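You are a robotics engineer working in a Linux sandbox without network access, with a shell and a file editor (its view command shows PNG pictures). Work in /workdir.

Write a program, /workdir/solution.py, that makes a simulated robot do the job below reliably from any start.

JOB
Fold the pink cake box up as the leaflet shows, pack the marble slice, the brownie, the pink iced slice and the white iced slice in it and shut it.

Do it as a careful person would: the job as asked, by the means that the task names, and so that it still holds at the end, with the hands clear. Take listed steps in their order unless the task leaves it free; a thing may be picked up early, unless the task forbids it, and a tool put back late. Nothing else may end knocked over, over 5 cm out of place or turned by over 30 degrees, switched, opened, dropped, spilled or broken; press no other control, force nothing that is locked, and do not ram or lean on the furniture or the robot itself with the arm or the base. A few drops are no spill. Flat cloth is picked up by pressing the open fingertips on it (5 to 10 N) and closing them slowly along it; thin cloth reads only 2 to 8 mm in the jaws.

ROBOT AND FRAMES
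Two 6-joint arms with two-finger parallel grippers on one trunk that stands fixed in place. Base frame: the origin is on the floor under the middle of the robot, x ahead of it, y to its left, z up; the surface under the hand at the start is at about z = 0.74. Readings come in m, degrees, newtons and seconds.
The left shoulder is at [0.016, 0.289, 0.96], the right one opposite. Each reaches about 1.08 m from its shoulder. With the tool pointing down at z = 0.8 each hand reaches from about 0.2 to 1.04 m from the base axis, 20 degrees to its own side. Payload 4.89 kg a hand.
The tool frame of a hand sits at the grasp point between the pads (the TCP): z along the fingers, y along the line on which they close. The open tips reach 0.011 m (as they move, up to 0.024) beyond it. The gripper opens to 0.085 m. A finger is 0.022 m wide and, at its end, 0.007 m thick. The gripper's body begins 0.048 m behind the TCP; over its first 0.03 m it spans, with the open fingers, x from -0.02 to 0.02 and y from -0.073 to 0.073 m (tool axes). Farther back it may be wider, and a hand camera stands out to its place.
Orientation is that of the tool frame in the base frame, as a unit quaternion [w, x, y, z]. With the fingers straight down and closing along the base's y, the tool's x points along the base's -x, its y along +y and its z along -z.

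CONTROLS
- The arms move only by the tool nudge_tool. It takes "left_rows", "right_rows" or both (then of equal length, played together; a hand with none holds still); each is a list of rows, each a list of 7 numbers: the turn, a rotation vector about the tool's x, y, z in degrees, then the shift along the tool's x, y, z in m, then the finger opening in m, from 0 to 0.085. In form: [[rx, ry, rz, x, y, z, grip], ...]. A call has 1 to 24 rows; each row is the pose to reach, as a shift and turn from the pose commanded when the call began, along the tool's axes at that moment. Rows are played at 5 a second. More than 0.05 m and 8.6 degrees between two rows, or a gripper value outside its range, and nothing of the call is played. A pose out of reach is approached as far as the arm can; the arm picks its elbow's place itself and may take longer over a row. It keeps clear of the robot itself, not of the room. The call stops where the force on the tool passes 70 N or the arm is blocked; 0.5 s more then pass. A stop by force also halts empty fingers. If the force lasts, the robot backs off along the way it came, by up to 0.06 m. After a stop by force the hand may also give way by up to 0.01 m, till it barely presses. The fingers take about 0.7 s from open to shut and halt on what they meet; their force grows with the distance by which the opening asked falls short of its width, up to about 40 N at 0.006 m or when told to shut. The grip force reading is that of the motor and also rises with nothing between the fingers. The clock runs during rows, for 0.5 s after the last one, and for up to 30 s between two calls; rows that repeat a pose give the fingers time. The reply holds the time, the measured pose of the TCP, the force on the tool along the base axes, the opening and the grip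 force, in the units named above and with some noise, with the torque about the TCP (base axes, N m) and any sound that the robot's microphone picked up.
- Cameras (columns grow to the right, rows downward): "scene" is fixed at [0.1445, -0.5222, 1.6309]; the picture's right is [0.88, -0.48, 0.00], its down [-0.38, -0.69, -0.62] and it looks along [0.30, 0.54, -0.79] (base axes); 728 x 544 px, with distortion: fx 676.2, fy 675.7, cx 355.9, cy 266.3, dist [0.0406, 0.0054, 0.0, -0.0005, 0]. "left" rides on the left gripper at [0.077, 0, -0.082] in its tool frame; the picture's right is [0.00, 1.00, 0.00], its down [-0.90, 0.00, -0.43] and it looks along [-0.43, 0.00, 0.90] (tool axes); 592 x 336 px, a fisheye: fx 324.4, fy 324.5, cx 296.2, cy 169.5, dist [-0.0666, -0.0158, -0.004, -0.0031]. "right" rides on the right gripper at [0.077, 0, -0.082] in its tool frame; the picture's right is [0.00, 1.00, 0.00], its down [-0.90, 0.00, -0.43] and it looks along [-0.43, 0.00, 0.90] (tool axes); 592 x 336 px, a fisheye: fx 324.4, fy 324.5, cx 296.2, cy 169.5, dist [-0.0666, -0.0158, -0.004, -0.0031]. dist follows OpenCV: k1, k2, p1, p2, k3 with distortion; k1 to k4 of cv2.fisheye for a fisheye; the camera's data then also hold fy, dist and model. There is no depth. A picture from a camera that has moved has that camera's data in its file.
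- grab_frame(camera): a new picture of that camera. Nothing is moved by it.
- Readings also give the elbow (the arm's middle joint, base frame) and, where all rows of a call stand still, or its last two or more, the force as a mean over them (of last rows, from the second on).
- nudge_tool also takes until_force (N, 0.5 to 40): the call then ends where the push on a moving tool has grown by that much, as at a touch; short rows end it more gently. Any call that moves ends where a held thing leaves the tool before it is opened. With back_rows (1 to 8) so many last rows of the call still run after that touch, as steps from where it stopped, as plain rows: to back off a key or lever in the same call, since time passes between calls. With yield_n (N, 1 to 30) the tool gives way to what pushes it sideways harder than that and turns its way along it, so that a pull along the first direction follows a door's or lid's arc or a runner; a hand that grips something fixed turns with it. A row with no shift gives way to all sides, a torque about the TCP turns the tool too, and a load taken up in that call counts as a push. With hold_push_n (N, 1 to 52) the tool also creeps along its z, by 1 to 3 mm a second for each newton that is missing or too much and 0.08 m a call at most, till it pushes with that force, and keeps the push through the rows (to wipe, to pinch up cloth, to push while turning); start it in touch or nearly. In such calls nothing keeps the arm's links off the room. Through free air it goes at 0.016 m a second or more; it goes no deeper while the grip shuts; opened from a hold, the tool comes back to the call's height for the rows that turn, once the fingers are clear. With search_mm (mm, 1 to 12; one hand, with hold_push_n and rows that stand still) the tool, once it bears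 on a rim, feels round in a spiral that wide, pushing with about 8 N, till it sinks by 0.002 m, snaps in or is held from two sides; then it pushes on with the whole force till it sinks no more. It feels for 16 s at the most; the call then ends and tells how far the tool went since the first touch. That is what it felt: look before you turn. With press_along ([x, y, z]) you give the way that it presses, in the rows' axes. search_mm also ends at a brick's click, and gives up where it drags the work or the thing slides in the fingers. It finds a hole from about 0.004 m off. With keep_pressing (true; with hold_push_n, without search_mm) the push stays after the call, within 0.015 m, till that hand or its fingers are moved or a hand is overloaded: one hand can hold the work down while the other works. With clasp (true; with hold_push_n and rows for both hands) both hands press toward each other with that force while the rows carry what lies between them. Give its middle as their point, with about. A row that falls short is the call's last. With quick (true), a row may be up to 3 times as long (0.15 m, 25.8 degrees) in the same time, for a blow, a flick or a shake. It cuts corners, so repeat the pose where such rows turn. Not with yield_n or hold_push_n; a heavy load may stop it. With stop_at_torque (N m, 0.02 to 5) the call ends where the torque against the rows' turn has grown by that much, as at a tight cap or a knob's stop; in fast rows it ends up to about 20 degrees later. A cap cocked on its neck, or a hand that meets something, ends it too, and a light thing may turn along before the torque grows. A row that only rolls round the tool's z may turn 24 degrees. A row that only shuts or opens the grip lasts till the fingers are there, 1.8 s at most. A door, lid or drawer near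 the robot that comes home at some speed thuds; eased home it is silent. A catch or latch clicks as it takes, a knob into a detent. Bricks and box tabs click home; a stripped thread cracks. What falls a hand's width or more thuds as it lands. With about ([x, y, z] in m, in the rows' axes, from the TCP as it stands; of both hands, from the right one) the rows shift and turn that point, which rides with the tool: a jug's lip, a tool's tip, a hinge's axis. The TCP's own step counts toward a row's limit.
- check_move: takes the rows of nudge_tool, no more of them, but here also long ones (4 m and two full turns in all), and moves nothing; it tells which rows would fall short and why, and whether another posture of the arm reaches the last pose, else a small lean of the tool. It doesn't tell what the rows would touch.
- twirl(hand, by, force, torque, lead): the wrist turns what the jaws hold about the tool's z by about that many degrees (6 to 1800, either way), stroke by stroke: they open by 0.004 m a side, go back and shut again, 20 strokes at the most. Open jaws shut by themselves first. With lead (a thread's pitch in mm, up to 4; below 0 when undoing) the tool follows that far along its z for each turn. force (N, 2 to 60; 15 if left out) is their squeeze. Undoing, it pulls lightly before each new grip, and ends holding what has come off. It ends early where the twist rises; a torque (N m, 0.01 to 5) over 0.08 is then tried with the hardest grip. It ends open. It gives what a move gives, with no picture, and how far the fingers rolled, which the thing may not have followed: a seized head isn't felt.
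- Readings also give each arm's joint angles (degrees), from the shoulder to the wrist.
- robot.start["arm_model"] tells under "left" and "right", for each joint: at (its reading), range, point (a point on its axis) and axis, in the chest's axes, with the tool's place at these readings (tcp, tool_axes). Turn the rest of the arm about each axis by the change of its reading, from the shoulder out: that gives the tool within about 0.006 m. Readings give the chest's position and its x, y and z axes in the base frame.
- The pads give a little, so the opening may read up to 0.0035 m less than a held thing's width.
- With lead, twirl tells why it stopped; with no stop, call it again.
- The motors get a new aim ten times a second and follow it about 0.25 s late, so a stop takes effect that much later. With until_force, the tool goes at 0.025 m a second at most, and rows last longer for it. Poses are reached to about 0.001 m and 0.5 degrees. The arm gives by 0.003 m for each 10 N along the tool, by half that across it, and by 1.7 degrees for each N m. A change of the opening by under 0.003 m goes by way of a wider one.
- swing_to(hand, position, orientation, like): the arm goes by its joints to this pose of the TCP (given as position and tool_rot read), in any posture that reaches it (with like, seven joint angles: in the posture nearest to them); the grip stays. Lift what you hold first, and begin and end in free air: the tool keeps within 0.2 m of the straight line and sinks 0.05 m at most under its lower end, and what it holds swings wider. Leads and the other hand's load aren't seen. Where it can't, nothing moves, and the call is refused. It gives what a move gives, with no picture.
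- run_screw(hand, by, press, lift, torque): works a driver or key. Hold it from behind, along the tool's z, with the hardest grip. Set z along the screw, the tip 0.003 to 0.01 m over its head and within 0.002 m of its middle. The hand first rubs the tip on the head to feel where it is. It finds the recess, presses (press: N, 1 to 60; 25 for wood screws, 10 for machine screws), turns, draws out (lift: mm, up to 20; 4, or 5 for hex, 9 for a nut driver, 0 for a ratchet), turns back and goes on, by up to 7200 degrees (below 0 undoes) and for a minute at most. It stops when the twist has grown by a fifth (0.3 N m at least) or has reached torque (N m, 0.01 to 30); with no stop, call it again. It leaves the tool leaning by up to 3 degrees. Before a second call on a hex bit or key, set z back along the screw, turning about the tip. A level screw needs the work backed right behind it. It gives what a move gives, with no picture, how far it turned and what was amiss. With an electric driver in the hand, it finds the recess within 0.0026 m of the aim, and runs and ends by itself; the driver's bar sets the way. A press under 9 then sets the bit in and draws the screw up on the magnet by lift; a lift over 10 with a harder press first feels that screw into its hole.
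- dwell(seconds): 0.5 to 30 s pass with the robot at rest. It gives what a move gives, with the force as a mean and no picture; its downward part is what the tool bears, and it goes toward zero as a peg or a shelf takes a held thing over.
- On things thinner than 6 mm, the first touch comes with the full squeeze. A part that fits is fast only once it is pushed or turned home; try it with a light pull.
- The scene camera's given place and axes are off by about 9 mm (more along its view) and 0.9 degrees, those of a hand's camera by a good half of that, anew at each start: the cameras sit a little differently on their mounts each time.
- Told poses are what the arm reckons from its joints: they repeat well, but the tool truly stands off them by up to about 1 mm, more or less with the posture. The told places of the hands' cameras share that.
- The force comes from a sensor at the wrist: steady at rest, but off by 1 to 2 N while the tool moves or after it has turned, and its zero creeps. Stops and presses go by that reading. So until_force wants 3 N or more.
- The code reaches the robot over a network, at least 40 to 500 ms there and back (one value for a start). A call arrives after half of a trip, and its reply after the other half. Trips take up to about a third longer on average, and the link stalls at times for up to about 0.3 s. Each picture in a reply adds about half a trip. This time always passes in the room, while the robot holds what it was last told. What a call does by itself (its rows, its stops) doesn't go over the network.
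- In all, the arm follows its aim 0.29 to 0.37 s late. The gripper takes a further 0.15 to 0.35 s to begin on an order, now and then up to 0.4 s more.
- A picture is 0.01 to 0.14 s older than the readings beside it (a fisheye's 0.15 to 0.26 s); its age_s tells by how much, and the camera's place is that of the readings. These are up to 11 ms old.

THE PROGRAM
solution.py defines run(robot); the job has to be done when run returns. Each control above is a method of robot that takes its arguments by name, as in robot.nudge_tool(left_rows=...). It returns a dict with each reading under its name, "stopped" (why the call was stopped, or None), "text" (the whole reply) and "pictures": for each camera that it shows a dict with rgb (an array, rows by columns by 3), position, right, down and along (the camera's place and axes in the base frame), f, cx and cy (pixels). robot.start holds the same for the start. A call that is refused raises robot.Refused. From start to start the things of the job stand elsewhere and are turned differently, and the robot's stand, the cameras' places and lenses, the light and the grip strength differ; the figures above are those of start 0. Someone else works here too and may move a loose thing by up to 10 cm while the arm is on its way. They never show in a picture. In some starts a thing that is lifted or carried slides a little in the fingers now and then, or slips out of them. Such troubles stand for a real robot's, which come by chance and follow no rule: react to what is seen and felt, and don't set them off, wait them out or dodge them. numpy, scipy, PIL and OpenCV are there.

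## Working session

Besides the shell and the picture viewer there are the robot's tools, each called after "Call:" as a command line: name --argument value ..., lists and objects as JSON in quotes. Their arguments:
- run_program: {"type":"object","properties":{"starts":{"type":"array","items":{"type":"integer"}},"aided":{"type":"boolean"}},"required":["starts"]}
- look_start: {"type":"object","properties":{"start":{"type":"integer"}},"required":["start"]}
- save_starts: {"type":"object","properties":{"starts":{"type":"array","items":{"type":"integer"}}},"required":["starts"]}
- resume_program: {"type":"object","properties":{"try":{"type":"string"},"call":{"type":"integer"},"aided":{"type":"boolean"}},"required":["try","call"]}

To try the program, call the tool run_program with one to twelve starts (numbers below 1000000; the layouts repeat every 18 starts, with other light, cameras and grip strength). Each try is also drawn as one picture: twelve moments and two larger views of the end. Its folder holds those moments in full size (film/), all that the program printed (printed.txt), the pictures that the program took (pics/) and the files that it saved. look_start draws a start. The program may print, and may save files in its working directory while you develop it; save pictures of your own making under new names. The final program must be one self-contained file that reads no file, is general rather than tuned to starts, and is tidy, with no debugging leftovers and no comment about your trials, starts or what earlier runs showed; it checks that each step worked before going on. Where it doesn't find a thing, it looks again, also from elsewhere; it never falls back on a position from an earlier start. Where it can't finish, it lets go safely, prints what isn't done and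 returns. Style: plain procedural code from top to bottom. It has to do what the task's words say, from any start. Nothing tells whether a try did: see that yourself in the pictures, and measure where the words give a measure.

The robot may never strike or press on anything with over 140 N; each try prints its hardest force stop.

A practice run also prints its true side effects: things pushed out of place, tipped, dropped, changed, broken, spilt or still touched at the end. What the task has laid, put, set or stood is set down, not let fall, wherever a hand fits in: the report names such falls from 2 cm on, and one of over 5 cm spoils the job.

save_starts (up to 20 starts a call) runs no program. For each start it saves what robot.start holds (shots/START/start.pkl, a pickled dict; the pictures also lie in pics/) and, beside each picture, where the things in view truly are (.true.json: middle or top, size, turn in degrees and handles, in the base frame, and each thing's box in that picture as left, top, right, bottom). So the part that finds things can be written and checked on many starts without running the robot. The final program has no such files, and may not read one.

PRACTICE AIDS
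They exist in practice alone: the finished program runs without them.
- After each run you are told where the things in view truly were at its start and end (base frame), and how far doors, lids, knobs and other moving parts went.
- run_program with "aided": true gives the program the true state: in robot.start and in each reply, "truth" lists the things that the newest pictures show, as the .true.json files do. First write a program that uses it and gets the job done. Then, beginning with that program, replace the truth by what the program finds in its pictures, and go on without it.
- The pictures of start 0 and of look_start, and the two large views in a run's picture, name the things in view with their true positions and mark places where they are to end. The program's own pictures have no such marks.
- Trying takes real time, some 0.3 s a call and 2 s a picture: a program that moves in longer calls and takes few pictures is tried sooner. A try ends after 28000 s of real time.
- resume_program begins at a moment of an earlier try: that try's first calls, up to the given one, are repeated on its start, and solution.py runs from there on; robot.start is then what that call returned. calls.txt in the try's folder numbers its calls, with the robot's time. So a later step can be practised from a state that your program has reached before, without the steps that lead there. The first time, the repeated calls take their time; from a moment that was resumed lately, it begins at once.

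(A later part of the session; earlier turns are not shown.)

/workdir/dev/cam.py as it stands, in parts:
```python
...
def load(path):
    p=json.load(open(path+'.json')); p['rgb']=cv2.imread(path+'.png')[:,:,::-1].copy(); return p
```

Call:
run_program --starts '[1,2,3,4,5,6,7,8,9,10,12,16]' --aided true

```text
start 1: the program ran to its end; ended at 30 s after 17 calls; force stops 0; side effects: none; picture: runs/037_start1/film.png
truly, at the start (base frame, m): pink cake box middle [0.379, 0.143, 0.741], turned -96.0 degrees; marble slice middle [0.378, -0.107, 0.755], turned -161.0 degrees; pink cake box inside top [0.381, 0.143, 0.742], turned -96.0 degrees; brownie middle [0.299, -0.134, 0.755], turned -161.0 degrees; pink iced slice middle [0.331, -0.229, 0.755], turned -161.0 degrees; white iced slice middle [0.411, -0.202, 0.755], turned -161.0 degrees; box leaflet middle [0.864, 0.229, 0.873], turned -86.0 degrees; pink cake box left lid wing middle [0.571, 0.236, 0.741], turned to 0.0 degrees (shut 90.0, open 0.0); pink cake box lid flap middle [0.639, 0.116, 0.741], turned to -0.0 degrees (shut 90.0, open 0.0); pink cake box left back ear middle [0.482, 0.255, 0.741], turned to 0.0 degrees (shut 90.0, open 0.0); pink cake box lid middle [0.556, 0.125, 0.741], turned to 0.0 degrees (shut 90.0, open 0.0); pink cake box back wall middle [0.47, 0.134, 0.741], turned to -0.0 degrees (shut 90.0, open 0.0); pink cake box left side middle [0.392, 0.265, 0.741], turned to -0.0 degrees (shut 90.0, open 0.0); blue stoneware crock middle [0.829, 0.595, 0.8], turned -90.0 degrees; pink cake box right lid wing middle [0.548, 0.013, 0.741], turned to 0.0 degrees (shut 90.0, open 0.0); pink cake box right back ear middle [0.456, 0.013, 0.741], turned to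 0.0 degrees (shut 90.0, open 0.0)
truly, at the end (base frame, m): pink cake box middle [0.379, 0.143, 0.741], turned -96.0 degrees; marble slice middle [0.378, -0.107, 0.755], turned -161.0 degrees; pink cake box inside top [0.381, 0.143, 0.742], turned -96.0 degrees; brownie middle [0.299, -0.134, 0.755], turned -161.0 degrees; pink iced slice middle [0.331, -0.229, 0.755], turned -161.0 degrees; white iced slice middle [0.411, -0.202, 0.755], turned -161.0 degrees; cake finger tray middle [0.355, -0.168, 0.745], turned -161.0 degrees; pink cake box right back ear middle [0.456, 0.013, 0.741], turned to 0.0 degrees (shut 90.0, open 0.0); pink cake box left side middle [0.392, 0.265, 0.741], turned to -0.0 degrees (shut 90.0, open 0.0); pink cake box left back ear middle [0.482, 0.255, 0.741], turned to 0.0 degrees (shut 90.0, open 0.0); pink cake box right side middle [0.367, 0.022, 0.741], turned to -0.0 degrees (shut 90.0, open 0.0); pink cake box left front ear middle [0.301, 0.274, 0.741], turned to -0.0 degrees (shut 90.0, open 0.0); pink cake box right lid wing middle [0.548, 0.013, 0.741], turned to 0.0 degrees (shut 90.0, open 0.0); pink cake box left lid wing middle [0.571, 0.236, 0.741], turned to 0.0 degrees (shut 90.0, open 0.0); pink cake box right front ear middle [0.276, 0.032, 0.741], turned to -0.0 degrees (shut 90.0, open 0.0); pink cake box back wall middle [0.47, 0.134, 0.741], turned to -0.0 degrees (shut 90.0, open 0.0)
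truly, parts that move: pink cake box left lid wing turns from 90 (shut) to 0 (open) degrees: 0 at the start, 0 to 0 on the way, 0 at the end; pink cake box lid flap turns from 90 (shut) to 0 (open) degrees: -0 at the start, -0 to -0 on the way, -0 at the end; pink cake box left back ear turns from 90 (shut) to 0 (open) degrees: 0 at the start, 0 to 0 on the way, 0 at the end; pink cake box lid turns from 90 (shut) to 0 (open) degrees: 0 at the start, 0 to 0 on the way, 0 at the end; pink cake box back wall turns from 90 (shut) to 0 (open) degrees: -0 at the start, -0 to -0 on the way, -0 at the end; pink cake box left side turns from 90 (shut) to 0 (open) degrees: -0 at the start, -0 to -0 on the way, -0 at the end; pink cake box right lid wing turns from 90 (shut) to 0 (open) degrees: 0 at the start, 0 to 0 on the way, 0 at the end; pink cake box right back ear turns from 90 (shut) to 0 (open) degrees: 0 at the start, 0 to 0 on the way, 0 at the end

start 2: the program ran to its end; ended at 28 s after 17 calls; force stops 0; side effects: none; picture: runs/037_start2/film.png
truly, at the start (base frame, m): pink cake box middle [0.513, 0.165, 0.741], turned -90.0 degrees; marble slice middle [0.541, -0.116, 0.755], turned -173.0 degrees; pink cake box inside top [0.514, 0.165, 0.742], turned -90.0 degrees; brownie middle [0.458, -0.126, 0.755], turned -173.0 degrees; pink iced slice middle [0.469, -0.225, 0.755], turned -173.0 degrees; white iced slice middle [0.553, -0.216, 0.755], turned -173.0 degrees; pink cake box back wall middle [0.604, 0.165, 0.741], turned to -0.0 degrees (shut 90.0, open 0.0); pink cake box right side middle [0.512, 0.043, 0.741], turned to -0.0 degrees (shut 90.0, open 0.0); pink cake box right back ear middle [0.602, 0.043, 0.741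], turned to 0.0 degrees (shut 90.0, open 0.0); pink cake box front wall middle [0.422, 0.166, 0.741], turned to -0.0 degrees (shut 90.0, open 0.0); pink cake box lid middle [0.691, 0.165, 0.741], turned to 0.0 degrees (shut 90.0, open 0.0); pink cake box right front ear middle [0.421, 0.044, 0.741], turned to -0.0 degrees (shut 90.0, open 0.0); pink cake box wall top middle [0.394, 0.166, 0.741], turned to -0.0 degrees (shut 90.0, open 0.0); pink cake box left side middle [0.514, 0.288, 0.741], turned to -0.0 degrees (shut 90.0, open 0.0); pink cake box left back ear middle [0.604, 0.287, 0.741], turned to 0.0 degrees (shut 90.0, open 0.0); pink cake box right lid wing middle [0.693, 0.052, 0.741], turned to 0.0 degrees (shut 90.0, open 0.0)
truly, at the end (base frame, m): pink cake box middle [0.513, 0.165, 0.741], turned -90.0 degrees; marble slice middle [0.541, -0.116, 0.755], turned -173.0 degrees; pink cake box inside top [0.514, 0.165, 0.742], turned -90.0 degrees; brownie middle [0.458, -0.126, 0.755], turned -173.0 degrees; pink iced slice middle [0.469, -0.225, 0.755], turned -173.0 degrees; white iced slice middle [0.553, -0.216, 0.755], turned -173.0 degrees; cake finger tray middle [0.505, -0.171, 0.745], turned -173.0 degrees; pink cake box left back ear middle [0.604, 0.287, 0.741], turned to 0.0 degrees (shut 90.0, open 0.0); pink cake box right back ear middle [0.602, 0.043, 0.741], turned to 0.0 degrees (shut 90.0, open 0.0); pink cake box left side middle [0.514, 0.288, 0.741], turned to -0.0 degrees (shut 90.0, open 0.0); pink cake box right side middle [0.512, 0.043, 0.741], turned to -0.0 degrees (shut 90.0, open 0.0); pink cake box right lid wing middle [0.693, 0.052, 0.741], turned to 0.0 degrees (shut 90.0, open 0.0); pink cake box left lid wing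 middle [0.695, 0.277, 0.741], turned to 0.0 degrees (shut 90.0, open 0.0); pink cake box left front ear middle [0.422, 0.288, 0.741], turned to -0.0 degrees (shut 90.0, open 0.0); pink cake box right front ear middle [0.421, 0.044, 0.741], turned to -0.0 degrees (shut 90.0, open 0.0); blue stoneware crock middle [0.929, 0.545, 0.8], turned -90.0 degrees
truly, parts that move: pink cake box back wall turns from 90 (shut) to 0 (open) degrees: -0 at the start, -0 to -0 on the way, -0 at the end; pink cake box right side turns from 90 (shut) to 0 (open) degrees: -0 at the start, -0 to -0 on the way, -0 at the end; pink cake box right back ear turns from 90 (shut) to 0 (open) degrees: 0 at the start, 0 to 0 on the way, 0 at the end; pink cake box front wall turns from 90 (shut) to 0 (open) degrees: -0 at the start, -0 to -0 on the way, -0 at the end; pink cake box lid turns from 90 (shut) to 0 (open) degrees: 0 at the start, 0 to 0 on the way, 0 at the end; pink cake box right front ear turns from 90 (shut) to 0 (open) degrees: -0 at the start, -0 to -0 on the way, -0 at the end; pink cake box wall top turns from 90 (shut) to 0 (open) degrees: -0 at the start, -0 to -0 on the way, -0 at the end; pink cake box left side turns from 90 (shut) to 0 (open) degrees: -0 at the start, -0 to -0 on the way, -0 at the end

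start 3: the program ran to its end; ended at 30 s after 17 calls; force stops 0; side effects: none; picture: runs/037_start3/film.png
truly, at the start (base frame, m): pink cake box middle [0.478, 0.266, 0.741], turned -61.0 degrees; marble slice middle [0.571, -0.137, 0.755], turned 162.0 degrees; pink cake box inside top [0.479, 0.266, 0.742], turned -61.0 degrees; brownie middle [0.492, -0.111, 0.755], turned 162.0 degrees; pink iced slice middle [0.461, -0.206, 0.755], turned 162.0 degrees; white iced slice middle [0.54, -0.232, 0.755], turned 162.0 degrees; pink cake box right lid wing middle [0.69, 0.254, 0.741], turned to 0.0 degrees (shut 90.0, open 0.0); pink cake box right back ear middle [0.615, 0.202, 0.741], turned to 0.0 degrees (shut 90.0, open 0.0); pink cake box lid middle [0.634, 0.351, 0.741], turned to 0.0 degrees (shut 90.0, open 0.0); pink cake box back wall middle [0.557, 0.309, 0.741], turned to -0.0 degrees (shut 90.0, open 0.0); pink cake box right side middle [0.536, 0.159, 0.741], turned to -0.0 degrees (shut 90.0, open 0.0); pink cake box lid flap middle [0.706, 0.391, 0.741], turned to -0.0 degrees (shut 90.0, open 0.0); cake finger tray middle [0.516, -0.171, 0.745], turned 162.0 degrees; pink cake box left lid wing middle [0.583, 0.451, 0.741], turned to 0.0 degrees (shut 90.0, open 0.0); pink cake box left back ear middle [0.498, 0.416, 0.741], turned to 0.0 degrees (shut 90.0, open 0.0); box leaflet middle [0.945, 0.286, 0.873], turned -91.0 degrees
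truly, at the end (base frame, m): pink cake box middle [0.478, 0.266, 0.741], turned -61.0 degrees; marble slice middle [0.571, -0.137, 0.755], turned 162.0 degrees; pink cake box inside top [0.479, 0.266, 0.742], turned -61.0 degrees; brownie middle [0.492, -0.111, 0.755], turned 162.0 degrees; pink iced slice middle [0.461, -0.206, 0.755], turned 162.0 degrees; white iced slice middle [0.54, -0.232, 0.755], turned 162.0 degrees; cake finger tray middle [0.516, -0.171, 0.745], turned 162.0 degrees; pink cake box right front ear middle [0.456, 0.115, 0.741], turned to -0.0 degrees (shut 90.0, open 0.0); pink cake box left lid wing middle [0.583, 0.451, 0.741], turned to 0.0 degrees (shut 90.0, open 0.0); pink cake box right side middle [0.536, 0.159, 0.741], turned to -0.0 degrees (shut 90.0, open 0.0); pink cake box left back ear middle [0.498, 0.416, 0.741], turned to 0.0 degrees (shut 90.0, open 0.0); pink cake box right back ear middle [0.615, 0.202, 0.741], turned to 0.0 degrees (shut 90.0, open 0.0); pink cake box left side middle [0.419, 0.373, 0.741], turned to -0.0 degrees (shut 90.0, open 0.0); pink cake box front wall middle [0.398, 0.222, 0.741], turned to -0.0 degrees (shut 90.0, open 0.0); pink cake box wall top middle [0.373, 0.208, 0.741], turned to -0.0 degrees (shut 90.0, open 0.0); pink cake box lid middle [0.634, 0.351, 0.741], turned to 0.0 degrees (shut 90.0, open 0.0)
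truly, parts that move: pink cake box right lid wing turns from 90 (shut) to 0 (open) degrees: 0 at the start, 0 to 0 on the way, 0 at the end; pink cake box right back ear turns from 90 (shut) to 0 (open) degrees: 0 at the start, 0 to 0 on the way, 0 at the end; pink cake box lid turns from 90 (shut) to 0 (open) degrees: 0 at the start, 0 to 0 on the way, 0 at the end; pink cake box back wall turns from 90 (shut) to 0 (open) degrees: -0 at the start, -0 to -0 on the way, -0 at the end; pink cake box right side turns from 90 (shut) to 0 (open) degrees: -0 at the start, -0 to -0 on the way, -0 at the end; pink cake box lid flap turns from 90 (shut) to 0 (open) degrees: -0 at the start, -0 to -0 on the way, -0 at the end; pink cake box left lid wing turns from 90 (shut) to 0 (open) degrees: 0 at the start, 0 to 0 on the way, 0 at the end; pink cake box left back ear turns from 90 (shut) to 0 (open) degrees: 0 at the start, 0 to 0 on the way, 0 at the end

start 4: the program ran to its end; ended at 31 s after 17 calls; force stops 0; side effects: none; picture: runs/037_start4/film.png
truly, at the start (base frame, m): pink cake box middle [0.373, 0.196, 0.741], turned -64.0 degrees; marble slice middle [0.384, -0.076, 0.755], turned -91.0 degrees; pink cake box inside top [0.374, 0.196, 0.742], turned -64.0 degrees; brownie middle [0.383, -0.16, 0.755], turned -91.0 degrees; pink iced slice middle [0.483, -0.162, 0.755], turned -91.0 degrees; white iced slice middle [0.484, -0.078, 0.755], turned -91.0 degrees; pink cake box right lid wing middle [0.585, 0.174, 0.741], turned to 0.0 degrees (shut 90.0, open 0.0); box leaflet middle [0.851, 0.223, 0.873], turned -90.0 degrees; pink cake box lid flap middle [0.607, 0.31, 0.741], turned to -0.0 degrees (shut 90.0, open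 0.0); pink cake box lid middle [0.533, 0.273, 0.741], turned to 0.0 degrees (shut 90.0, open 0.0); cake finger tray middle [0.433, -0.119, 0.745], turned -91.0 degrees; pink cake box right back ear middle [0.507, 0.125, 0.741], turned to 0.0 degrees (shut 90.0, open 0.0); pink cake box back wall middle [0.454, 0.235, 0.741], turned to -0.0 degrees (shut 90.0, open 0.0); pink cake box left lid wing middle [0.487, 0.376, 0.741], turned to 0.0 degrees (shut 90.0, open 0.0); pink cake box right side middle [0.426, 0.086, 0.741], turned to -0.0 degrees (shut 90.0, open 0.0); pink cake box left back ear middle [0.4, 0.344, 0.741], turned to 0.0 degrees (shut 90.0, open 0.0)
truly, at the end (base frame, m): pink cake box middle [0.373, 0.196, 0.741], turned -64.0 degrees; marble slice middle [0.384, -0.076, 0.755], turned -91.0 degrees; pink cake box inside top [0.374, 0.196, 0.742], turned -64.0 degrees; brownie middle [0.383, -0.16, 0.755], turned -91.0 degrees; pink iced slice middle [0.483, -0.162, 0.755], turned -91.0 degrees; white iced slice middle [0.484, -0.078, 0.755], turned -91.0 degrees; cake finger tray middle [0.433, -0.119, 0.745], turned -91.0 degrees; pink cake box right front ear middle [0.344, 0.046, 0.741], turned to -0.0 degrees (shut 90.0, open 0.0); pink cake box left lid wing middle [0.487, 0.376, 0.741], turned to 0.0 degrees (shut 90.0, open 0.0); pink cake box right side middle [0.426, 0.086, 0.741], turned to -0.0 degrees (shut 90.0, open 0.0); pink cake box left back ear middle [0.4, 0.344, 0.741], turned to 0.0 degrees (shut 90.0, open 0.0); pink cake box right back ear middle [0.507, 0.125, 0.741], turned to 0.0 degrees (shut 90.0, open 0.0); pink cake box left side middle [0.319, 0.305, 0.741], turned to -0.0 degrees (shut 90.0, open 0.0); pink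 cake box front wall middle [0.291, 0.156, 0.741], turned to -0.0 degrees (shut 90.0, open 0.0); pink cake box wall top middle [0.266, 0.143, 0.741], turned to -0.0 degrees (shut 90.0, open 0.0); pink cake box lid middle [0.533, 0.273, 0.741], turned to 0.0 degrees (shut 90.0, open 0.0)
truly, parts that move: pink cake box right lid wing turns from 90 (shut) to 0 (open) degrees: 0 at the start, 0 to 0 on the way, 0 at the end; pink cake box lid flap turns from 90 (shut) to 0 (open) degrees: -0 at the start, -0 to -0 on the way, -0 at the end; pink cake box lid turns from 90 (shut) to 0 (open) degrees: 0 at the start, 0 to 0 on the way, 0 at the end; pink cake box right back ear turns from 90 (shut) to 0 (open) degrees: 0 at the start, 0 to 0 on the way, 0 at the end; pink cake box back wall turns from 90 (shut) to 0 (open) degrees: -0 at the start, -0 to -0 on the way, -0 at the end; pink cake box left lid wing turns from 90 (shut) to 0 (open) degrees: 0 at the start, 0 to 0 on the way, 0 at the end; pink cake box right side turns from 90 (shut) to 0 (open) degrees: -0 at the start, -0 to -0 on the way, -0 at the end; pink cake box left back ear turns from 90 (shut) to 0 (open) degrees: 0 at the start, 0 to 0 on the way, 0 at the end

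start 5: the program ran to its end; ended at 34 s after 17 calls; force stops 0; side effects: none; picture: runs/037_start5/film.png
truly, at the start (base frame, m): pink cake box middle [0.349, 0.169, 0.741], turned -83.0 degrees; marble slice middle [0.363, -0.08, 0.755], turned -110.0 degrees; pink cake box inside top [0.351, 0.17, 0.742], turned -83.0 degrees; brownie middle [0.334, -0.159, 0.755], turned -110.0 degrees; pink iced slice middle [0.428, -0.194, 0.755], turned -110.0 degrees; white iced slice middle [0.457, -0.115, 0.755], turned -110.0 degrees; pink cake box lid middle [0.526, 0.191, 0.741], turned to -0.0 degrees (shut 90.0, open 0.0); pink cake box lid flap middle [0.608, 0.201, 0.741], turned to -0.0 degrees (shut 90.0, open 0.0); pink cake box right lid wing middle [0.543, 0.08, 0.741], turned to 0.0 degrees (shut 90.0, open 0.0); pink cake box left lid wing middle [0.515, 0.303, 0.741], turned to 0.0 degrees (shut 90.0, open 0.0); pink cake box back wall middle [0.44, 0.18, 0.741], turned to -0.0 degrees (shut 90.0, open 0.0); pink cake box right back ear middle [0.454, 0.06, 0.741], turned to 0.0 degrees (shut 90.0, open 0.0); pink cake box left back ear middle [0.424, 0.301, 0.741], turned to 0.0 degrees (shut 90.0, open 0.0); box leaflet middle [0.86, 0.248, 0.873], turned -86.0 degrees; cake finger tray middle [0.396, -0.137, 0.745], turned -110.0 degrees; pink cake box right side middle [0.364, 0.048, 0.741], turned to -0.0 degrees (shut 90.0, open 0.0)
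truly, at the end (base frame, m): pink cake box middle [0.349, 0.169, 0.741], turned -83.0 degrees; marble slice middle [0.363, -0.08, 0.755], turned -110.0 degrees; pink cake box inside top [0.351, 0.17, 0.742], turned -83.0 degrees; brownie middle [0.334, -0.159, 0.755], turned -110.0 degrees; pink iced slice middle [0.428, -0.194, 0.755], turned -110.0 degrees; white iced slice middle [0.457, -0.115, 0.755], turned -110.0 degrees; cake finger tray middle [0.396, -0.137, 0.745], turned -110.0 degrees; pink cake box right side middle [0.364, 0.048, 0.741], turned to -0.0 degrees (shut 90.0, open 0.0); pink cake box left back ear middle [0.424, 0.301, 0.741], turned to 0.0 degrees (shut 90.0, open 0.0); pink cake box right back ear middle [0.454, 0.06, 0.741], turned to 0.0 degrees (shut 90.0, open 0.0); pink cake box left side middle [0.335, 0.291, 0.741], turned to -0.0 degrees (shut 90.0, open 0.0); pink cake box right front ear middle [0.274, 0.037, 0.741], turned to -0.0 degrees (shut 90.0, open 0.0); pink cake box left lid wing middle [0.515, 0.303, 0.741], turned to 0.0 degrees (shut 90.0, open 0.0); pink cake box right lid wing middle [0.543, 0.08, 0.741], turned to 0.0 degrees (shut 90.0, open 0.0); pink cake box left front ear middle [0.244, 0.279, 0.741], turned to -0.0 degrees (shut 90.0, open 0.0); pink cake box back wall middle [0.44, 0.18, 0.741], turned to -0.0 degrees (shut 90.0, open 0.0)
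truly, parts that move: pink cake box lid turns from 90 (shut) to 0 (open) degrees: -0 at the start, -0 to -0 on the way, -0 at the end; pink cake box lid flap turns from 90 (shut) to 0 (open) degrees: -0 at the start, -0 to -0 on the way, -0 at the end; pink cake box right lid wing turns from 90 (shut) to 0 (open) degrees: 0 at the start, 0 to 0 on the way, 0 at the end; pink cake box left lid wing turns from 90 (shut) to 0 (open) degrees: 0 at the start, 0 to 0 on the way, 0 at the end; pink cake box back wall turns from 90 (shut) to 0 (open) degrees: -0 at the start, -0 to -0 on the way, -0 at the end; pink cake box right back ear turns from 90 (shut) to 0 (open) degrees: 0 at the start, 0 to 0 on the way, 0 at the end; pink cake box left back ear turns from 90 (shut) to 0 (open) degrees: 0 at the start, 0 to 0 on the way, 0 at the end; pink cake box right side turns from 90 (shut) to 0 (open) degrees: -0 at the start, -0 to -0 on the way, -0 at the end

start 6: the program ran to its end; ended at 31 s after 17 calls; force stops 0; side effects: none; picture: runs/037_start6/film.png
truly, at the start (base frame, m): pink cake box middle [0.376, 0.255, 0.741], turned -106.0 degrees; marble slice middle [0.445, -0.188, 0.755], turned 120.0 degrees; pink cake box inside top [0.378, 0.254, 0.742], turned -106.0 degrees; brownie middle [0.403, -0.116, 0.755], turned 120.0 degrees; pink iced slice middle [0.316, -0.166, 0.755], turned 120.0 degrees; white iced slice middle [0.359, -0.239, 0.755], turned 120.0 degrees; pink cake box lid flap middle [0.627, 0.183, 0.741], turned to -0.0 degrees (shut 90.0, open 0.0); pink cake box lid middle [0.547, 0.205, 0.741], turned to 0.0 degrees (shut 90.0, open 0.0); pink cake box left lid wing middle [0.581, 0.312, 0.741], turned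 to 0.0 degrees (shut 90.0, open 0.0); box leaflet middle [0.852, 0.284, 0.873], turned -87.0 degrees; pink cake box back wall middle [0.464, 0.23, 0.741], turned to -0.0 degrees (shut 90.0, open 0.0); pink cake box right lid wing middle [0.519, 0.097, 0.741], turned to 0.0 degrees (shut 90.0, open 0.0); pink cake box left back ear middle [0.497, 0.347, 0.741], turned to 0.0 degrees (shut 90.0, open 0.0); pink cake box right back ear middle [0.429, 0.113, 0.741], turned to 0.0 degrees (shut 90.0, open 0.0); pink cake box left side middle [0.41, 0.372, 0.741], turned to -0.0 degrees (shut 90.0, open 0.0); pink cake box right side middle [0.343, 0.137, 0.741], turned to 0.0 degrees (shut 90.0, open 0.0)
truly, at the end (base frame, m): pink cake box middle [0.376, 0.255, 0.741], turned -106.0 degrees; marble slice middle [0.445, -0.188, 0.755], turned 120.0 degrees; pink cake box inside top [0.378, 0.254, 0.742], turned -106.0 degrees; brownie middle [0.403, -0.116, 0.755], turned 120.0 degrees; pink iced slice middle [0.316, -0.166, 0.755], turned 120.0 degrees; white iced slice middle [0.359, -0.239, 0.755], turned 120.0 degrees; cake finger tray middle [0.381, -0.177, 0.745], turned 120.0 degrees; pink cake box left side middle [0.41, 0.372, 0.741], turned to -0.0 degrees (shut 90.0, open 0.0); pink cake box left front ear middle [0.322, 0.397, 0.741], turned to -0.0 degrees (shut 90.0, open 0.0); pink cake box right back ear middle [0.429, 0.113, 0.741], turned to 0.0 degrees (shut 90.0, open 0.0); pink cake box right lid wing middle [0.519, 0.097, 0.741], turned to 0.0 degrees (shut 90.0, open 0.0); pink cake box left back ear middle [0.497, 0.347, 0.741], turned to 0.0 degrees (shut 90.0, open 0.0); pink cake box right side middle [0.343, 0.137, 0.741], turned to 0.0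 degrees (shut 90.0, open 0.0); pink cake box left lid wing middle [0.581, 0.312, 0.741], turned to 0.0 degrees (shut 90.0, open 0.0); pink cake box right front ear middle [0.255, 0.163, 0.741], turned to -0.0 degrees (shut 90.0, open 0.0); pink cake box lid middle [0.547, 0.205, 0.741], turned to 0.0 degrees (shut 90.0, open 0.0)
truly, parts that move: pink cake box lid flap turns from 90 (shut) to 0 (open) degrees: -0 at the start, -0 to -0 on the way, -0 at the end; pink cake box lid turns from 90 (shut) to 0 (open) degrees: 0 at the start, 0 to 0 on the way, 0 at the end; pink cake box left lid wing turns from 90 (shut) to 0 (open) degrees: 0 at the start, 0 to 0 on the way, 0 at the end; pink cake box back wall turns from 90 (shut) to 0 (open) degrees: -0 at the start, -0 to -0 on the way, -0 at the end; pink cake box right lid wing turns from 90 (shut) to 0 (open) degrees: 0 at the start, 0 to 0 on the way, 0 at the end; pink cake box left back ear turns from 90 (shut) to 0 (open) degrees: 0 at the start, 0 to 0 on the way, 0 at the end; pink cake box right back ear turns from 90 (shut) to 0 (open) degrees: 0 at the start, 0 to 0 on the way, 0 at the end; pink cake box left side turns from 90 (shut) to 0 (open) degrees: -0 at the start, -0 to -0 on the way, -0 at the end

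start 7: the program ran to its end; ended at 34 s after 17 calls; force stops 0; side effects: none; picture: runs/037_start7/film.png
truly, at the start (base frame, m): pink cake box middle [0.508, 0.181, 0.741], turned -91.0 degrees; marble slice middle [0.457, -0.132, 0.755], turned -170.0 degrees; pink cake box inside top [0.509, 0.181, 0.742], turned -91.0 degrees; brownie middle [0.375, -0.147, 0.755], turned -170.0 degrees; pink iced slice middle [0.393, -0.246, 0.755], turned -170.0 degrees; white iced slice middle [0.475, -0.23, 0.755], turned -170.0 degrees; pink cake box back wall middle [0.599, 0.18, 0.741], turned to -0.0 degrees (shut 90.0, open 0.0); pink cake box left back ear middle [0.6, 0.302, 0.741], turned to 0.0 degrees (shut 90.0, open 0.0); pink cake box left side middle [0.51, 0.303, 0.741], turned to -0.0 degrees (shut 90.0, open 0.0); pink cake box lid middle [0.686, 0.179, 0.741], turned to 0.0 degrees (shut 90.0, open 0.0); pink cake box front wall middle [0.417, 0.183, 0.741], turned to -0.0 degrees (shut 90.0, open 0.0); pink cake box right back ear middle [0.596, 0.058, 0.741], turned to 0.0 degrees (shut 90.0, open 0.0); pink cake box right side middle [0.506, 0.059, 0.741], turned to -0.0 degrees (shut 90.0, open 0.0); pink cake box left lid wing middle [0.691, 0.291, 0.741], turned to 0.0 degrees (shut 90.0, open 0.0); pink cake box wall top middle [0.389, 0.183, 0.741], turned to -0.0 degrees (shut 90.0, open 0.0); pink cake box left front ear middle [0.418, 0.304, 0.741], turned to -0.0 degrees (shut 90.0, open 0.0)
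truly, at the end (base frame, m): pink cake box middle [0.508, 0.181, 0.741], turned -91.0 degrees; marble slice middle [0.457, -0.132, 0.755], turned -170.0 degrees; pink cake box inside top [0.509, 0.181, 0.742], turned -91.0 degrees; brownie middle [0.375, -0.147, 0.755], turned -170.0 degrees; pink iced slice middle [0.393, -0.246, 0.755], turned -170.0 degrees; white iced slice middle [0.475, -0.23, 0.755], turned -170.0 degrees; cake finger tray middle [0.425, -0.189, 0.745], turned -170.0 degrees; pink cake box right back ear middle [0.596, 0.058, 0.741], turned to 0.0 degrees (shut 90.0, open 0.0); pink cake box left back ear middle [0.6, 0.302, 0.741], turned to 0.0 degrees (shut 90.0, open 0.0); pink cake box left side middle [0.51, 0.303, 0.741], turned to -0.0 degrees (shut 90.0, open 0.0); pink cake box right side middle [0.506, 0.059, 0.741], turned to -0.0 degrees (shut 90.0, open 0.0); pink cake box right lid wing middle [0.688, 0.067, 0.741], turned to 0.0 degrees (shut 90.0, open 0.0); pink cake box left front ear middle [0.418, 0.304, 0.741], turned to -0.0 degrees (shut 90.0, open 0.0); pink cake box left lid wing middle [0.691, 0.291, 0.741], turned to 0.0 degrees (shut 90.0, open 0.0); pink cake box right front ear middle [0.415, 0.061, 0.741], turned to -0.0 degrees (shut 90.0, open 0.0); pink cake box back wall middle [0.599, 0.18, 0.741], turned to -0.0 degrees (shut 90.0, open 0.0)
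truly, parts that move: pink cake box back wall turns from 90 (shut) to 0 (open) degrees: -0 at the start, -0 to -0 on the way, -0 at the end; pink cake box left back ear turns from 90 (shut) to 0 (open) degrees: 0 at the start, 0 to 0 on the way, 0 at the end; pink cake box left side turns from 90 (shut) to 0 (open) degrees: -0 at the start, -0 to -0 on the way, -0 at the end; pink cake box lid turns from 90 (shut) to 0 (open) degrees: 0 at the start, 0 to 0 on the way, 0 at the end; pink cake box front wall turns from 90 (shut) to 0 (open) degrees: -0 at the start, -0 to -0 on the way, -0 at the end; pink cake box right back ear turns from 90 (shut) to 0 (open) degrees: 0 at the start, 0 to 0 on the way, 0 at the end; pink cake box right side turns from 90 (shut) to 0 (open) degrees: -0 at the start, -0 to -0 on the way, -0 at the end; pink cake box left lid wing turns from 90 (shut) to 0 (open) degrees: 0 at the start, 0 to 0 on the way, 0 at the end

start 8: the program ran to its end; ended at 31 s after 17 calls; force stops 0; side effects: none; picture: runs/037_start8/film.png
truly, at the start (base frame, m): pink cake box middle [0.362, 0.046, 0.741], turned -112.0 degrees; marble slice middle [0.393, -0.334, 0.756], turned 13.0 degrees; pink cake box inside top [0.363, 0.046, 0.742], turned -112.0 degrees; brownie middle [0.475, -0.316, 0.756], turned 13.0 degrees; pink iced slice middle [0.453, -0.218, 0.757], turned 13.0 degrees; white iced slice middle [0.371, -0.237, 0.757], turned 13.0 degrees; pink cake box lid middle [0.527, -0.02, 0.741], turned to 0.0 degrees (shut 90.0, open 0.0); pink cake box lid flap middle [0.604, -0.051, 0.741], turned to 0.0 degrees (shut 90.0, open 0.0); pink cake box left lid wing middle [0.571, 0.083, 0.741], turned to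 0.0 degrees (shut 90.0, open 0.0); pink cake box back wall middle [0.446, 0.012, 0.741], turned to -0.0 degrees (shut 90.0, open 0.0); pink cake box right lid wing middle [0.488, -0.125, 0.741], turned to -0.2 degrees (shut 90.0, open 0.0); pink cake box left back ear middle [0.49, 0.126, 0.741], turned to 0.0 degrees (shut 90.0, open 0.0); pink cake box right back ear middle [0.4, -0.1, 0.741], turned to 0.0 degrees (shut 90.0, open 0.0); pink cake box left side middle [0.407, 0.159, 0.741], turned to 0.0 degrees (shut 90.0, open 0.0); pink cake box right side middle [0.316, -0.067, 0.741], turned to -0.0 degrees (shut 90.0, open 0.0); box leaflet middle [0.867, 0.113, 0.873], turned -91.0 degrees
truly, at the end (base frame, m): pink cake box middle [0.362, 0.046, 0.741], turned -112.0 degrees; marble slice middle [0.393, -0.334, 0.756], turned 13.0 degrees; pink cake box inside top [0.363, 0.046, 0.742], turned -112.0 degrees; brownie middle [0.475, -0.316, 0.756], turned 13.0 degrees; pink iced slice middle [0.453, -0.218, 0.757], turned 13.0 degrees; white iced slice middle [0.371, -0.237, 0.757], turned 13.0 degrees; cake finger tray middle [0.423, -0.276, 0.746], turned 13.0 degrees; pink cake box left front ear middle [0.322, 0.193, 0.741], turned to -0.0 degrees (shut 90.0, open 0.0); pink cake box right lid wing middle [0.488, -0.125, 0.741], turned to -0.2 degrees (shut 90.0, open 0.0); pink cake box left side middle [0.407, 0.159, 0.741], turned to 0.0 degrees (shut 90.0, open 0.0); pink cake box right back ear middle [0.4, -0.1, 0.741], turned to 0.0 degrees (shut 90.0, open 0.0); pink cake box left back ear middle [0.49, 0.126, 0.741], turned to 0.0 degrees (shut 90.0, open 0.0); pink cake box right side middle [0.316, -0.067, 0.741], turned to -0.0 degrees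 (shut 90.0, open 0.0); pink cake box front wall middle [0.277, 0.08, 0.741], turned to -0.0 degrees (shut 90.0, open 0.0); pink cake box lid middle [0.527, -0.02, 0.741], turned to 0.0 degrees (shut 90.0, open 0.0); pink cake box wall top middle [0.251, 0.09, 0.741], turned to 0.0 degrees (shut 90.0, open 0.0)
truly, parts that move: pink cake box lid turns from 90 (shut) to 0 (open) degrees: 0 at the start, 0 to 0 on the way, 0 at the end; pink cake box lid flap turns from 90 (shut) to 0 (open) degrees: 0 at the start, 0 to 0 on the way, 0 at the end; pink cake box left lid wing turns from 90 (shut) to 0 (open) degrees: 0 at the start, 0 to 0 on the way, 0 at the end; pink cake box back wall turns from 90 (shut) to 0 (open) degrees: -0 at the start, -0 to -0 on the way, -0 at the end; pink cake box right lid wing turns from 90 (shut) to 0 (open) degrees: -0.2 at the start, -0.2 to -0.2 on the way, -0.2 at the end; pink cake box left back ear turns from 90 (shut) to 0 (open) degrees: 0 at the start, 0 to 0 on the way, 0 at the end; pink cake box right back ear turns from 90 (shut) to 0 (open) degrees: 0 at the start, 0 to 0 on the way, 0 at the end; pink cake box left side turns from 90 (shut) to 0 (open) degrees: 0 at the start, 0 to 0 on the way, 0 at the end

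start 9: the program ran to its end; ended at 35 s after 17 calls; force stops 0; side effects: none; picture: runs/037_start9/film.png
truly, at the start (base frame, m): pink cake box middle [0.443, 0.207, 0.741], turned -77.0 degrees; marble slice middle [0.559, -0.074, 0.755], turned 154.0 degrees; pink cake box inside top [0.444, 0.207, 0.742], turned -77.0 degrees; brownie middle [0.483, -0.038, 0.755], turned 154.0 degrees; pink iced slice middle [0.439, -0.128, 0.755], turned 154.0 degrees; white iced slice middle [0.515, -0.164, 0.755], turned 154.0 degrees; pink cake box back wall middle [0.531, 0.228, 0.741], turned to -0.0 degrees (shut 90.0, open 0.0); pink cake box right back ear middle [0.558, 0.109, 0.741], turned to 0.0 degrees (shut 90.0, open 0.0); pink cake box lid middle [0.616, 0.248, 0.741], turned to -0.0 degrees (shut 90.0, open 0.0); pink cake box right side middle [0.471, 0.088, 0.741], turned to -0.0 degrees (shut 90.0, open 0.0); pink cake box right lid wing middle [0.645, 0.139, 0.741], turned to 0.0 degrees (shut 90.0, open 0.0); pink cake box left back ear middle [0.502, 0.346, 0.741], turned to 0.0 degrees (shut 90.0, open 0.0); cake finger tray middle [0.499, -0.101, 0.745], turned 154.0 degrees; pink cake box front wall middle [0.355, 0.186, 0.741], turned to -0.0 degrees (shut 90.0, open 0.0); pink cake box left side middle [0.415, 0.326, 0.741], turned to -0.0 degrees (shut 90.0, open 0.0); pink cake box left lid wing middle [0.593, 0.358, 0.741], turned to 0.0 degrees (shut 90.0, open 0.0)
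truly, at the end (base frame, m): pink cake box middle [0.443, 0.207, 0.741], turned -77.0 degrees; marble slice middle [0.559, -0.074, 0.755], turned 154.0 degrees; pink cake box inside top [0.444, 0.207, 0.742], turned -77.0 degrees; brownie middle [0.483, -0.038, 0.755], turned 154.0 degrees; pink iced slice middle [0.439, -0.128, 0.755], turned 154.0 degrees; white iced slice middle [0.515, -0.164, 0.755], turned 154.0 degrees; cake finger tray middle [0.499, -0.101, 0.745], turned 154.0 degrees; pink cake box right side middle [0.471, 0.088, 0.741], turned to -0.0 degrees (shut 90.0, open 0.0); pink cake box left back ear middle [0.502, 0.346, 0.741], turned to 0.0 degrees (shut 90.0, open 0.0); pink cake box right front ear middle [0.382, 0.067, 0.741], turned to -0.0 degrees (shut 90.0, open 0.0); pink cake box left lid wing middle [0.593, 0.358, 0.741], turned to 0.0 degrees (shut 90.0, open 0.0); pink cake box right back ear middle [0.558, 0.109, 0.741], turned to 0.0 degrees (shut 90.0, open 0.0); pink cake box left side middle [0.415, 0.326, 0.741], turned to -0.0 degrees (shut 90.0, open 0.0); pink cake box right lid wing middle [0.645, 0.139, 0.741], turned to 0.0 degrees (shut 90.0, open 0.0); pink cake box left front ear middle [0.326, 0.304, 0.741], turned to -0.0 degrees (shut 90.0, open 0.0); pink cake box back wall middle [0.531, 0.228, 0.741], turned to -0.0 degrees (shut 90.0, open 0.0)
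truly, parts that move: pink cake box back wall turns from 90 (shut) to 0 (open) degrees: -0 at the start, -0 to -0 on the way, -0 at the end; pink cake box right back ear turns from 90 (shut) to 0 (open) degrees: 0 at the start, 0 to 0 on the way, 0 at the end; pink cake box lid turns from 90 (shut) to 0 (open) degrees: -0 at the start, -0 to -0 on the way, -0 at the end; pink cake box right side turns from 90 (shut) to 0 (open) degrees: -0 at the start, -0 to -0 on the way, -0 at the end; pink cake box right lid wing turns from 90 (shut) to 0 (open) degrees: 0 at the start, 0 to 0 on the way, 0 at the end; pink cake box left back ear turns from 90 (shut) to 0 (open) degrees: 0 at the start, 0 to 0 on the way, 0 at the end; pink cake box front wall turns from 90 (shut) to 0 (open) degrees: -0 at the start, -0 to -0 on the way, -0 at the end; pink cake box left side turns from 90 (shut) to 0 (open) degrees: -0 at the start, -0 to -0 on the way, -0 at the end

start 10: the program ran to its end; ended at 34 s after 17 calls; force stops 0; side effects: none; picture: runs/037_start10/film.png
truly, at the start (base frame, m): pink cake box middle [0.462, 0.215, 0.741], turned -75.0 degrees; marble slice middle [0.491, -0.175, 0.755], turned 20.0 degrees; pink cake box inside top [0.463, 0.216, 0.742], turned -75.0 degrees; brownie middle [0.57, -0.147, 0.755], turned 20.0 degrees; pink iced slice middle [0.537, -0.053, 0.755], turned 20.0 degrees; white iced slice middle [0.458, -0.081, 0.755], turned 20.0 degrees; pink cake box lid middle [0.634, 0.263, 0.741], turned to -0.0 degrees (shut 90.0, open 0.0); pink cake box lid flap middle [0.714, 0.285, 0.741], turned to -0.0 degrees (shut 90.0, open 0.0); pink cake box right lid wing middle [0.667, 0.156, 0.741], turned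 to 0.0 degrees (shut 90.0, open 0.0); pink cake box back wall middle [0.55, 0.24, 0.741], turned to -0.0 degrees (shut 90.0, open 0.0); pink cake box left lid wing middle [0.607, 0.372, 0.741], turned to 0.0 degrees (shut 90.0, open 0.0); pink cake box right back ear middle [0.581, 0.122, 0.741], turned to 0.0 degrees (shut 90.0, open 0.0); cake finger tray middle [0.514, -0.114, 0.745], turned 20.0 degrees; pink cake box left back ear middle [0.517, 0.357, 0.741], turned to 0.0 degrees (shut 90.0, open 0.0); pink cake box right side middle [0.495, 0.098, 0.741], turned to -0.0 degrees (shut 90.0, open 0.0); box leaflet middle [0.96, 0.156, 0.873], turned -91.0 degrees
truly, at the end (base frame, m): pink cake box middle [0.462, 0.215, 0.741], turned -75.0 degrees; marble slice middle [0.491, -0.175, 0.755], turned 20.0 degrees; pink cake box inside top [0.463, 0.216, 0.742], turned -75.0 degrees; brownie middle [0.57, -0.147, 0.755], turned 20.0 degrees; pink iced slice middle [0.537, -0.053, 0.755], turned 20.0 degrees; white iced slice middle [0.458, -0.081, 0.755], turned 20.0 degrees; cake finger tray middle [0.514, -0.114, 0.745], turned 20.0 degrees; pink cake box right side middle [0.495, 0.098, 0.741], turned to -0.0 degrees (shut 90.0, open 0.0); pink cake box left back ear middle [0.517, 0.357, 0.741], turned to 0.0 degrees (shut 90.0, open 0.0); pink cake box right front ear middle [0.407, 0.074, 0.741], turned to -0.0 degrees (shut 90.0, open 0.0); pink cake box left lid wing middle [0.607, 0.372, 0.741], turned to 0.0 degrees (shut 90.0, open 0.0); pink cake box right back ear middle [0.581, 0.122, 0.741], turned to 0.0 degrees (shut 90.0, open 0.0); pink cake box left side middle [0.43, 0.333, 0.741], turned to 0.0 degrees (shut 90.0, open 0.0); pink cake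 box right lid wing middle [0.667, 0.156, 0.741], turned to 0.0 degrees (shut 90.0, open 0.0); pink cake box left front ear middle [0.342, 0.308, 0.741], turned to -0.0 degrees (shut 90.0, open 0.0); pink cake box lid middle [0.634, 0.263, 0.741], turned to -0.0 degrees (shut 90.0, open 0.0)
truly, parts that move: pink cake box lid turns from 90 (shut) to 0 (open) degrees: -0 at the start, -0 to -0 on the way, -0 at the end; pink cake box lid flap turns from 90 (shut) to 0 (open) degrees: -0 at the start, -0 to -0 on the way, -0 at the end; pink cake box right lid wing turns from 90 (shut) to 0 (open) degrees: 0 at the start, 0 to 0 on the way, 0 at the end; pink cake box back wall turns from 90 (shut) to 0 (open) degrees: -0 at the start, -0 to -0 on the way, -0 at the end; pink cake box left lid wing turns from 90 (shut) to 0 (open) degrees: 0 at the start, 0 to 0 on the way, 0 at the end; pink cake box right back ear turns from 90 (shut) to 0 (open) degrees: 0 at the start, 0 to 0 on the way, 0 at the end; pink cake box left back ear turns from 90 (shut) to 0 (open) degrees: 0 at the start, 0 to 0 on the way, 0 at the end; pink cake box right side turns from 90 (shut) to 0 (open) degrees: -0 at the start, -0 to -0 on the way, -0 at the end

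start 12: the program ran to its end; ended at 29 s after 17 calls; force stops 0; side effects: none; picture: runs/037_start12/film.png
truly, at the start (base frame, m): pink cake box middle [0.431, 0.224, 0.741], turned -107.0 degrees; marble slice middle [0.477, -0.259, 0.755], turned 88.0 degrees; pink cake box inside top [0.432, 0.223, 0.742], turned -107.0 degrees; brownie middle [0.479, -0.175, 0.755], turned 88.0 degrees; pink iced slice middle [0.379, -0.172, 0.755], turned 88.0 degrees; white iced slice middle [0.377, -0.256, 0.755], turned 88.0 degrees; pink cake box lid middle [0.601, 0.173, 0.741], turned to 0.0 degrees (shut 90.0, open 0.0); pink cake box lid flap middle [0.681, 0.149, 0.741], turned to -0.0 degrees (shut 90.0, open 0.0); pink cake box left lid wing middle [0.636, 0.279, 0.741], turned to 0.0 degrees (shut 90.0, open 0.0); pink cake box back wall middle [0.518, 0.198, 0.741], turned to -0.0 degrees (shut 90.0, open 0.0); pink cake box left back ear middle [0.552, 0.315, 0.741], turned to 0.0 degrees (shut 90.0, open 0.0); pink cake box right lid wing middle [0.573, 0.064, 0.741], turned to 0.0 degrees (shut 90.0, open 0.0); pink cake box right back ear middle [0.482, 0.081, 0.741], turned to 0.0 degrees (shut 90.0, open 0.0); cake finger tray middle [0.428, -0.215, 0.745], turned 88.0 degrees; box leaflet middle [0.9, 0.174, 0.873], turned -92.0 degrees; pink cake box left side middle [0.466, 0.341, 0.741], turned to -0.0 degrees (shut 90.0, open 0.0)
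truly, at the end (base frame, m): pink cake box middle [0.431, 0.224, 0.741], turned -107.0 degrees; marble slice middle [0.477, -0.259, 0.755], turned 88.0 degrees; pink cake box inside top [0.432, 0.223, 0.742], turned -107.0 degrees; brownie middle [0.479, -0.175, 0.755], turned 88.0 degrees; pink iced slice middle [0.379, -0.172, 0.755], turned 88.0 degrees; white iced slice middle [0.377, -0.256, 0.755], turned 88.0 degrees; cake finger tray middle [0.428, -0.215, 0.745], turned 88.0 degrees; pink cake box left side middle [0.466, 0.341, 0.741], turned to -0.0 degrees (shut 90.0, open 0.0); pink cake box left front ear middle [0.378, 0.366, 0.741], turned to -0.0 degrees (shut 90.0, open 0.0); pink cake box right back ear middle [0.482, 0.081, 0.741], turned to 0.0 degrees (shut 90.0, open 0.0); pink cake box right lid wing middle [0.573, 0.064, 0.741], turned to 0.0 degrees (shut 90.0, open 0.0); pink cake box left back ear middle [0.552, 0.315, 0.741], turned to 0.0 degrees (shut 90.0, open 0.0); pink cake box right side middle [0.396, 0.106, 0.741], turned to -0.0 degrees (shut 90.0, open 0.0); pink cake box left lid wing middle [0.636, 0.279, 0.741], turned to 0.0 degrees (shut 90.0, open 0.0); pink cake box right front ear middle [0.309, 0.133, 0.741], turned to -0.0 degrees (shut 90.0, open 0.0); pink cake box lid middle [0.601, 0.173, 0.741], turned to 0.0 degrees (shut 90.0, open 0.0)
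truly, parts that move: pink cake box lid turns from 90 (shut) to 0 (open) degrees: 0 at the start, 0 to 0 on the way, 0 at the end; pink cake box lid flap turns from 90 (shut) to 0 (open) degrees: -0 at the start, -0 to -0 on the way, -0 at the end; pink cake box left lid wing turns from 90 (shut) to 0 (open) degrees: 0 at the start, 0 to 0 on the way, 0 at the end; pink cake box back wall turns from 90 (shut) to 0 (open) degrees: -0 at the start, -0 to -0 on the way, -0 at the end; pink cake box left back ear turns from 90 (shut) to 0 (open) degrees: 0 at the start, 0 to 0 on the way, 0 at the end; pink cake box right lid wing turns from 90 (shut) to 0 (open) degrees: 0 at the start, 0 to 0 on the way, 0 at the end; pink cake box right back ear turns from 90 (shut) to 0 (open) degrees: 0 at the start, 0 to 0 on the way, 0 at the end; pink cake box left side turns from 90 (shut) to 0 (open) degrees: -0 at the start, -0 to -0 on the way, -0 at the end

start 16: the program ran to its end; ended at 28 s after 17 calls; force stops 0; side effects: none; picture: runs/037_start16/film.png
truly, at the start (base frame, m): pink cake box middle [0.357, 0.141, 0.741], turned -58.0 degrees; marble slice middle [0.343, -0.175, 0.755], turned -115.0 degrees; pink cake box inside top [0.358, 0.142, 0.742], turned -58.0 degrees; brownie middle [0.307, -0.251, 0.755], turned -115.0 degrees; pink iced slice middle [0.397, -0.294, 0.755], turned -115.0 degrees; white iced slice middle [0.433, -0.218, 0.755], turned -115.0 degrees; pink cake box right lid wing middle [0.57, 0.141, 0.741], turned to 0.0 degrees (shut 90.0, open 0.0); pink cake box right back ear middle [0.497, 0.085, 0.741], turned to 0.0 degrees (shut 90.0, open 0.0); pink cake box lid middle [0.508, 0.234, 0.741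], turned to -0.0 degrees (shut 90.0, open 0.0); pink cake box back wall middle [0.434, 0.189, 0.741], turned to -0.0 degrees (shut 90.0, open 0.0); pink cake box lid flap middle [0.579, 0.278, 0.741], turned to -0.0 degrees (shut 90.0, open 0.0); pink cake box right side middle [0.42, 0.037, 0.741], turned to -0.0 degrees (shut 90.0, open 0.0); pink cake box left lid wing middle [0.452, 0.332, 0.741], turned to 0.0 degrees (shut 90.0, open 0.0); cake finger tray middle [0.37, -0.234, 0.745], turned -115.0 degrees; pink cake box left back ear middle [0.369, 0.292, 0.741], turned to 0.0 degrees (shut 90.0, open 0.0); box leaflet middle [0.851, 0.223, 0.873], turned -92.0 degrees
truly, at the end (base frame, m): pink cake box middle [0.357, 0.141, 0.741], turned -58.0 degrees; marble slice middle [0.343, -0.175, 0.755], turned -115.0 degrees; pink cake box inside top [0.358, 0.142, 0.742], turned -58.0 degrees; brownie middle [0.307, -0.251, 0.755], turned -115.0 degrees; pink iced slice middle [0.397, -0.294, 0.755], turned -115.0 degrees; white iced slice middle [0.433, -0.218, 0.755], turned -115.0 degrees; cake finger tray middle [0.37, -0.234, 0.745], turned -115.0 degrees; pink cake box right front ear middle [0.342, -0.01, 0.741], turned to -0.0 degrees (shut 90.0, open 0.0); pink cake box left lid wing middle [0.452, 0.332, 0.741], turned to 0.0 degrees (shut 90.0, open 0.0); pink cake box right side middle [0.42, 0.037, 0.741], turned to -0.0 degrees (shut 90.0, open 0.0); pink cake box left back ear middle [0.369, 0.292, 0.741], turned to 0.0 degrees (shut 90.0, open 0.0); pink cake box right back ear middle [0.497, 0.085, 0.741], turned to 0.0 degrees (shut 90.0, open 0.0); pink cake box left side middle [0.293, 0.245, 0.741], turned to 0.0 degrees (shut 90.0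, open 0.0); pink cake box lid flap middle [0.579, 0.278, 0.741], turned to -0.0 degrees (shut 90.0, open 0.0); pink cake box wall top middle [0.255, 0.079, 0.741], turned to -0.0 degrees (shut 90.0, open 0.0); pink cake box front wall middle [0.279, 0.094, 0.741], turned to -0.0 degrees (shut 90.0, open 0.0)
truly, parts that move: pink cake box right lid wing turns from 90 (shut) to 0 (open) degrees: 0 at the start, 0 to 0 on the way, 0 at the end; pink cake box right back ear turns from 90 (shut) to 0 (open) degrees: 0 at the start, 0 to 0 on the way, 0 at the end; pink cake box lid turns from 90 (shut) to 0 (open) degrees: -0 at the start, -0 to -0 on the way, -0 at the end; pink cake box back wall turns from 90 (shut) to 0 (open) degrees: -0 at the start, -0 to -0 on the way, -0 at the end; pink cake box lid flap turns from 90 (shut) to 0 (open) degrees: -0 at the start, -0 to -0 on the way, -0 at the end; pink cake box right side turns from 90 (shut) to 0 (open) degrees: -0 at the start, -0 to -0 on the way, -0 at the end; pink cake box left lid wing turns from 90 (shut) to 0 (open) degrees: 0 at the start, 0 to 0 on the way, 0 at the end; pink cake box left back ear turns from 90 (shut) to 0 (open) degrees: 0 at the start, 0 to 0 on the way, 0 at the end
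```

```bash
cd /workdir; ls runs/037_start1 runs/037_start1/*/ | head -50; python3 - <<'E'
import pickle,cv2,numpy as np
S=[1,2,3,4,5,6,7,8,9,10,12,16]
rows=[]
for s in S[:4]:
    out,box,TR=pickle.load(open(f'runs/037_start{s}/survey.pkl','rb'))
    ims=[cv2.resize(p['rgb'],None,fx=.66,fy=.66,interpolation=cv2.INTER_AREA) for n,c,p in out]
    rows.append(np.hstack(ims[:4])); rows.append(np.hstack(ims[4:]))
cv2.imwrite('w/a.png',np.vstack(rows[:6])[:,:,::-1])
E
```

```text
runs/037_start1:
calls.txt
film
film.png
pics
printed.txt
solution.py
survey.pkl

runs/037_start1/film/:
00_0s.png
01_5s.png
02_5s.png
03_11s.png
04_11s.png
05_16s.png
06_16s.png
07_22s.png
08_22s.png
09_30s.png
10_30s.png
11_30s.png

runs/037_start1/pics/:
000_left.json
000_left.png
000_right.json
000_right.png
000_scene.json
000_scene.png
002_left.json
002_left.png
003_right.json
003_right.png
005_left.json
005_left.png
008_left.json
008_left.png
011_left.json
011_left.png
015_right.json
015_right.png
018_right.json
018_right.png
020_right.json
020_right.png
```

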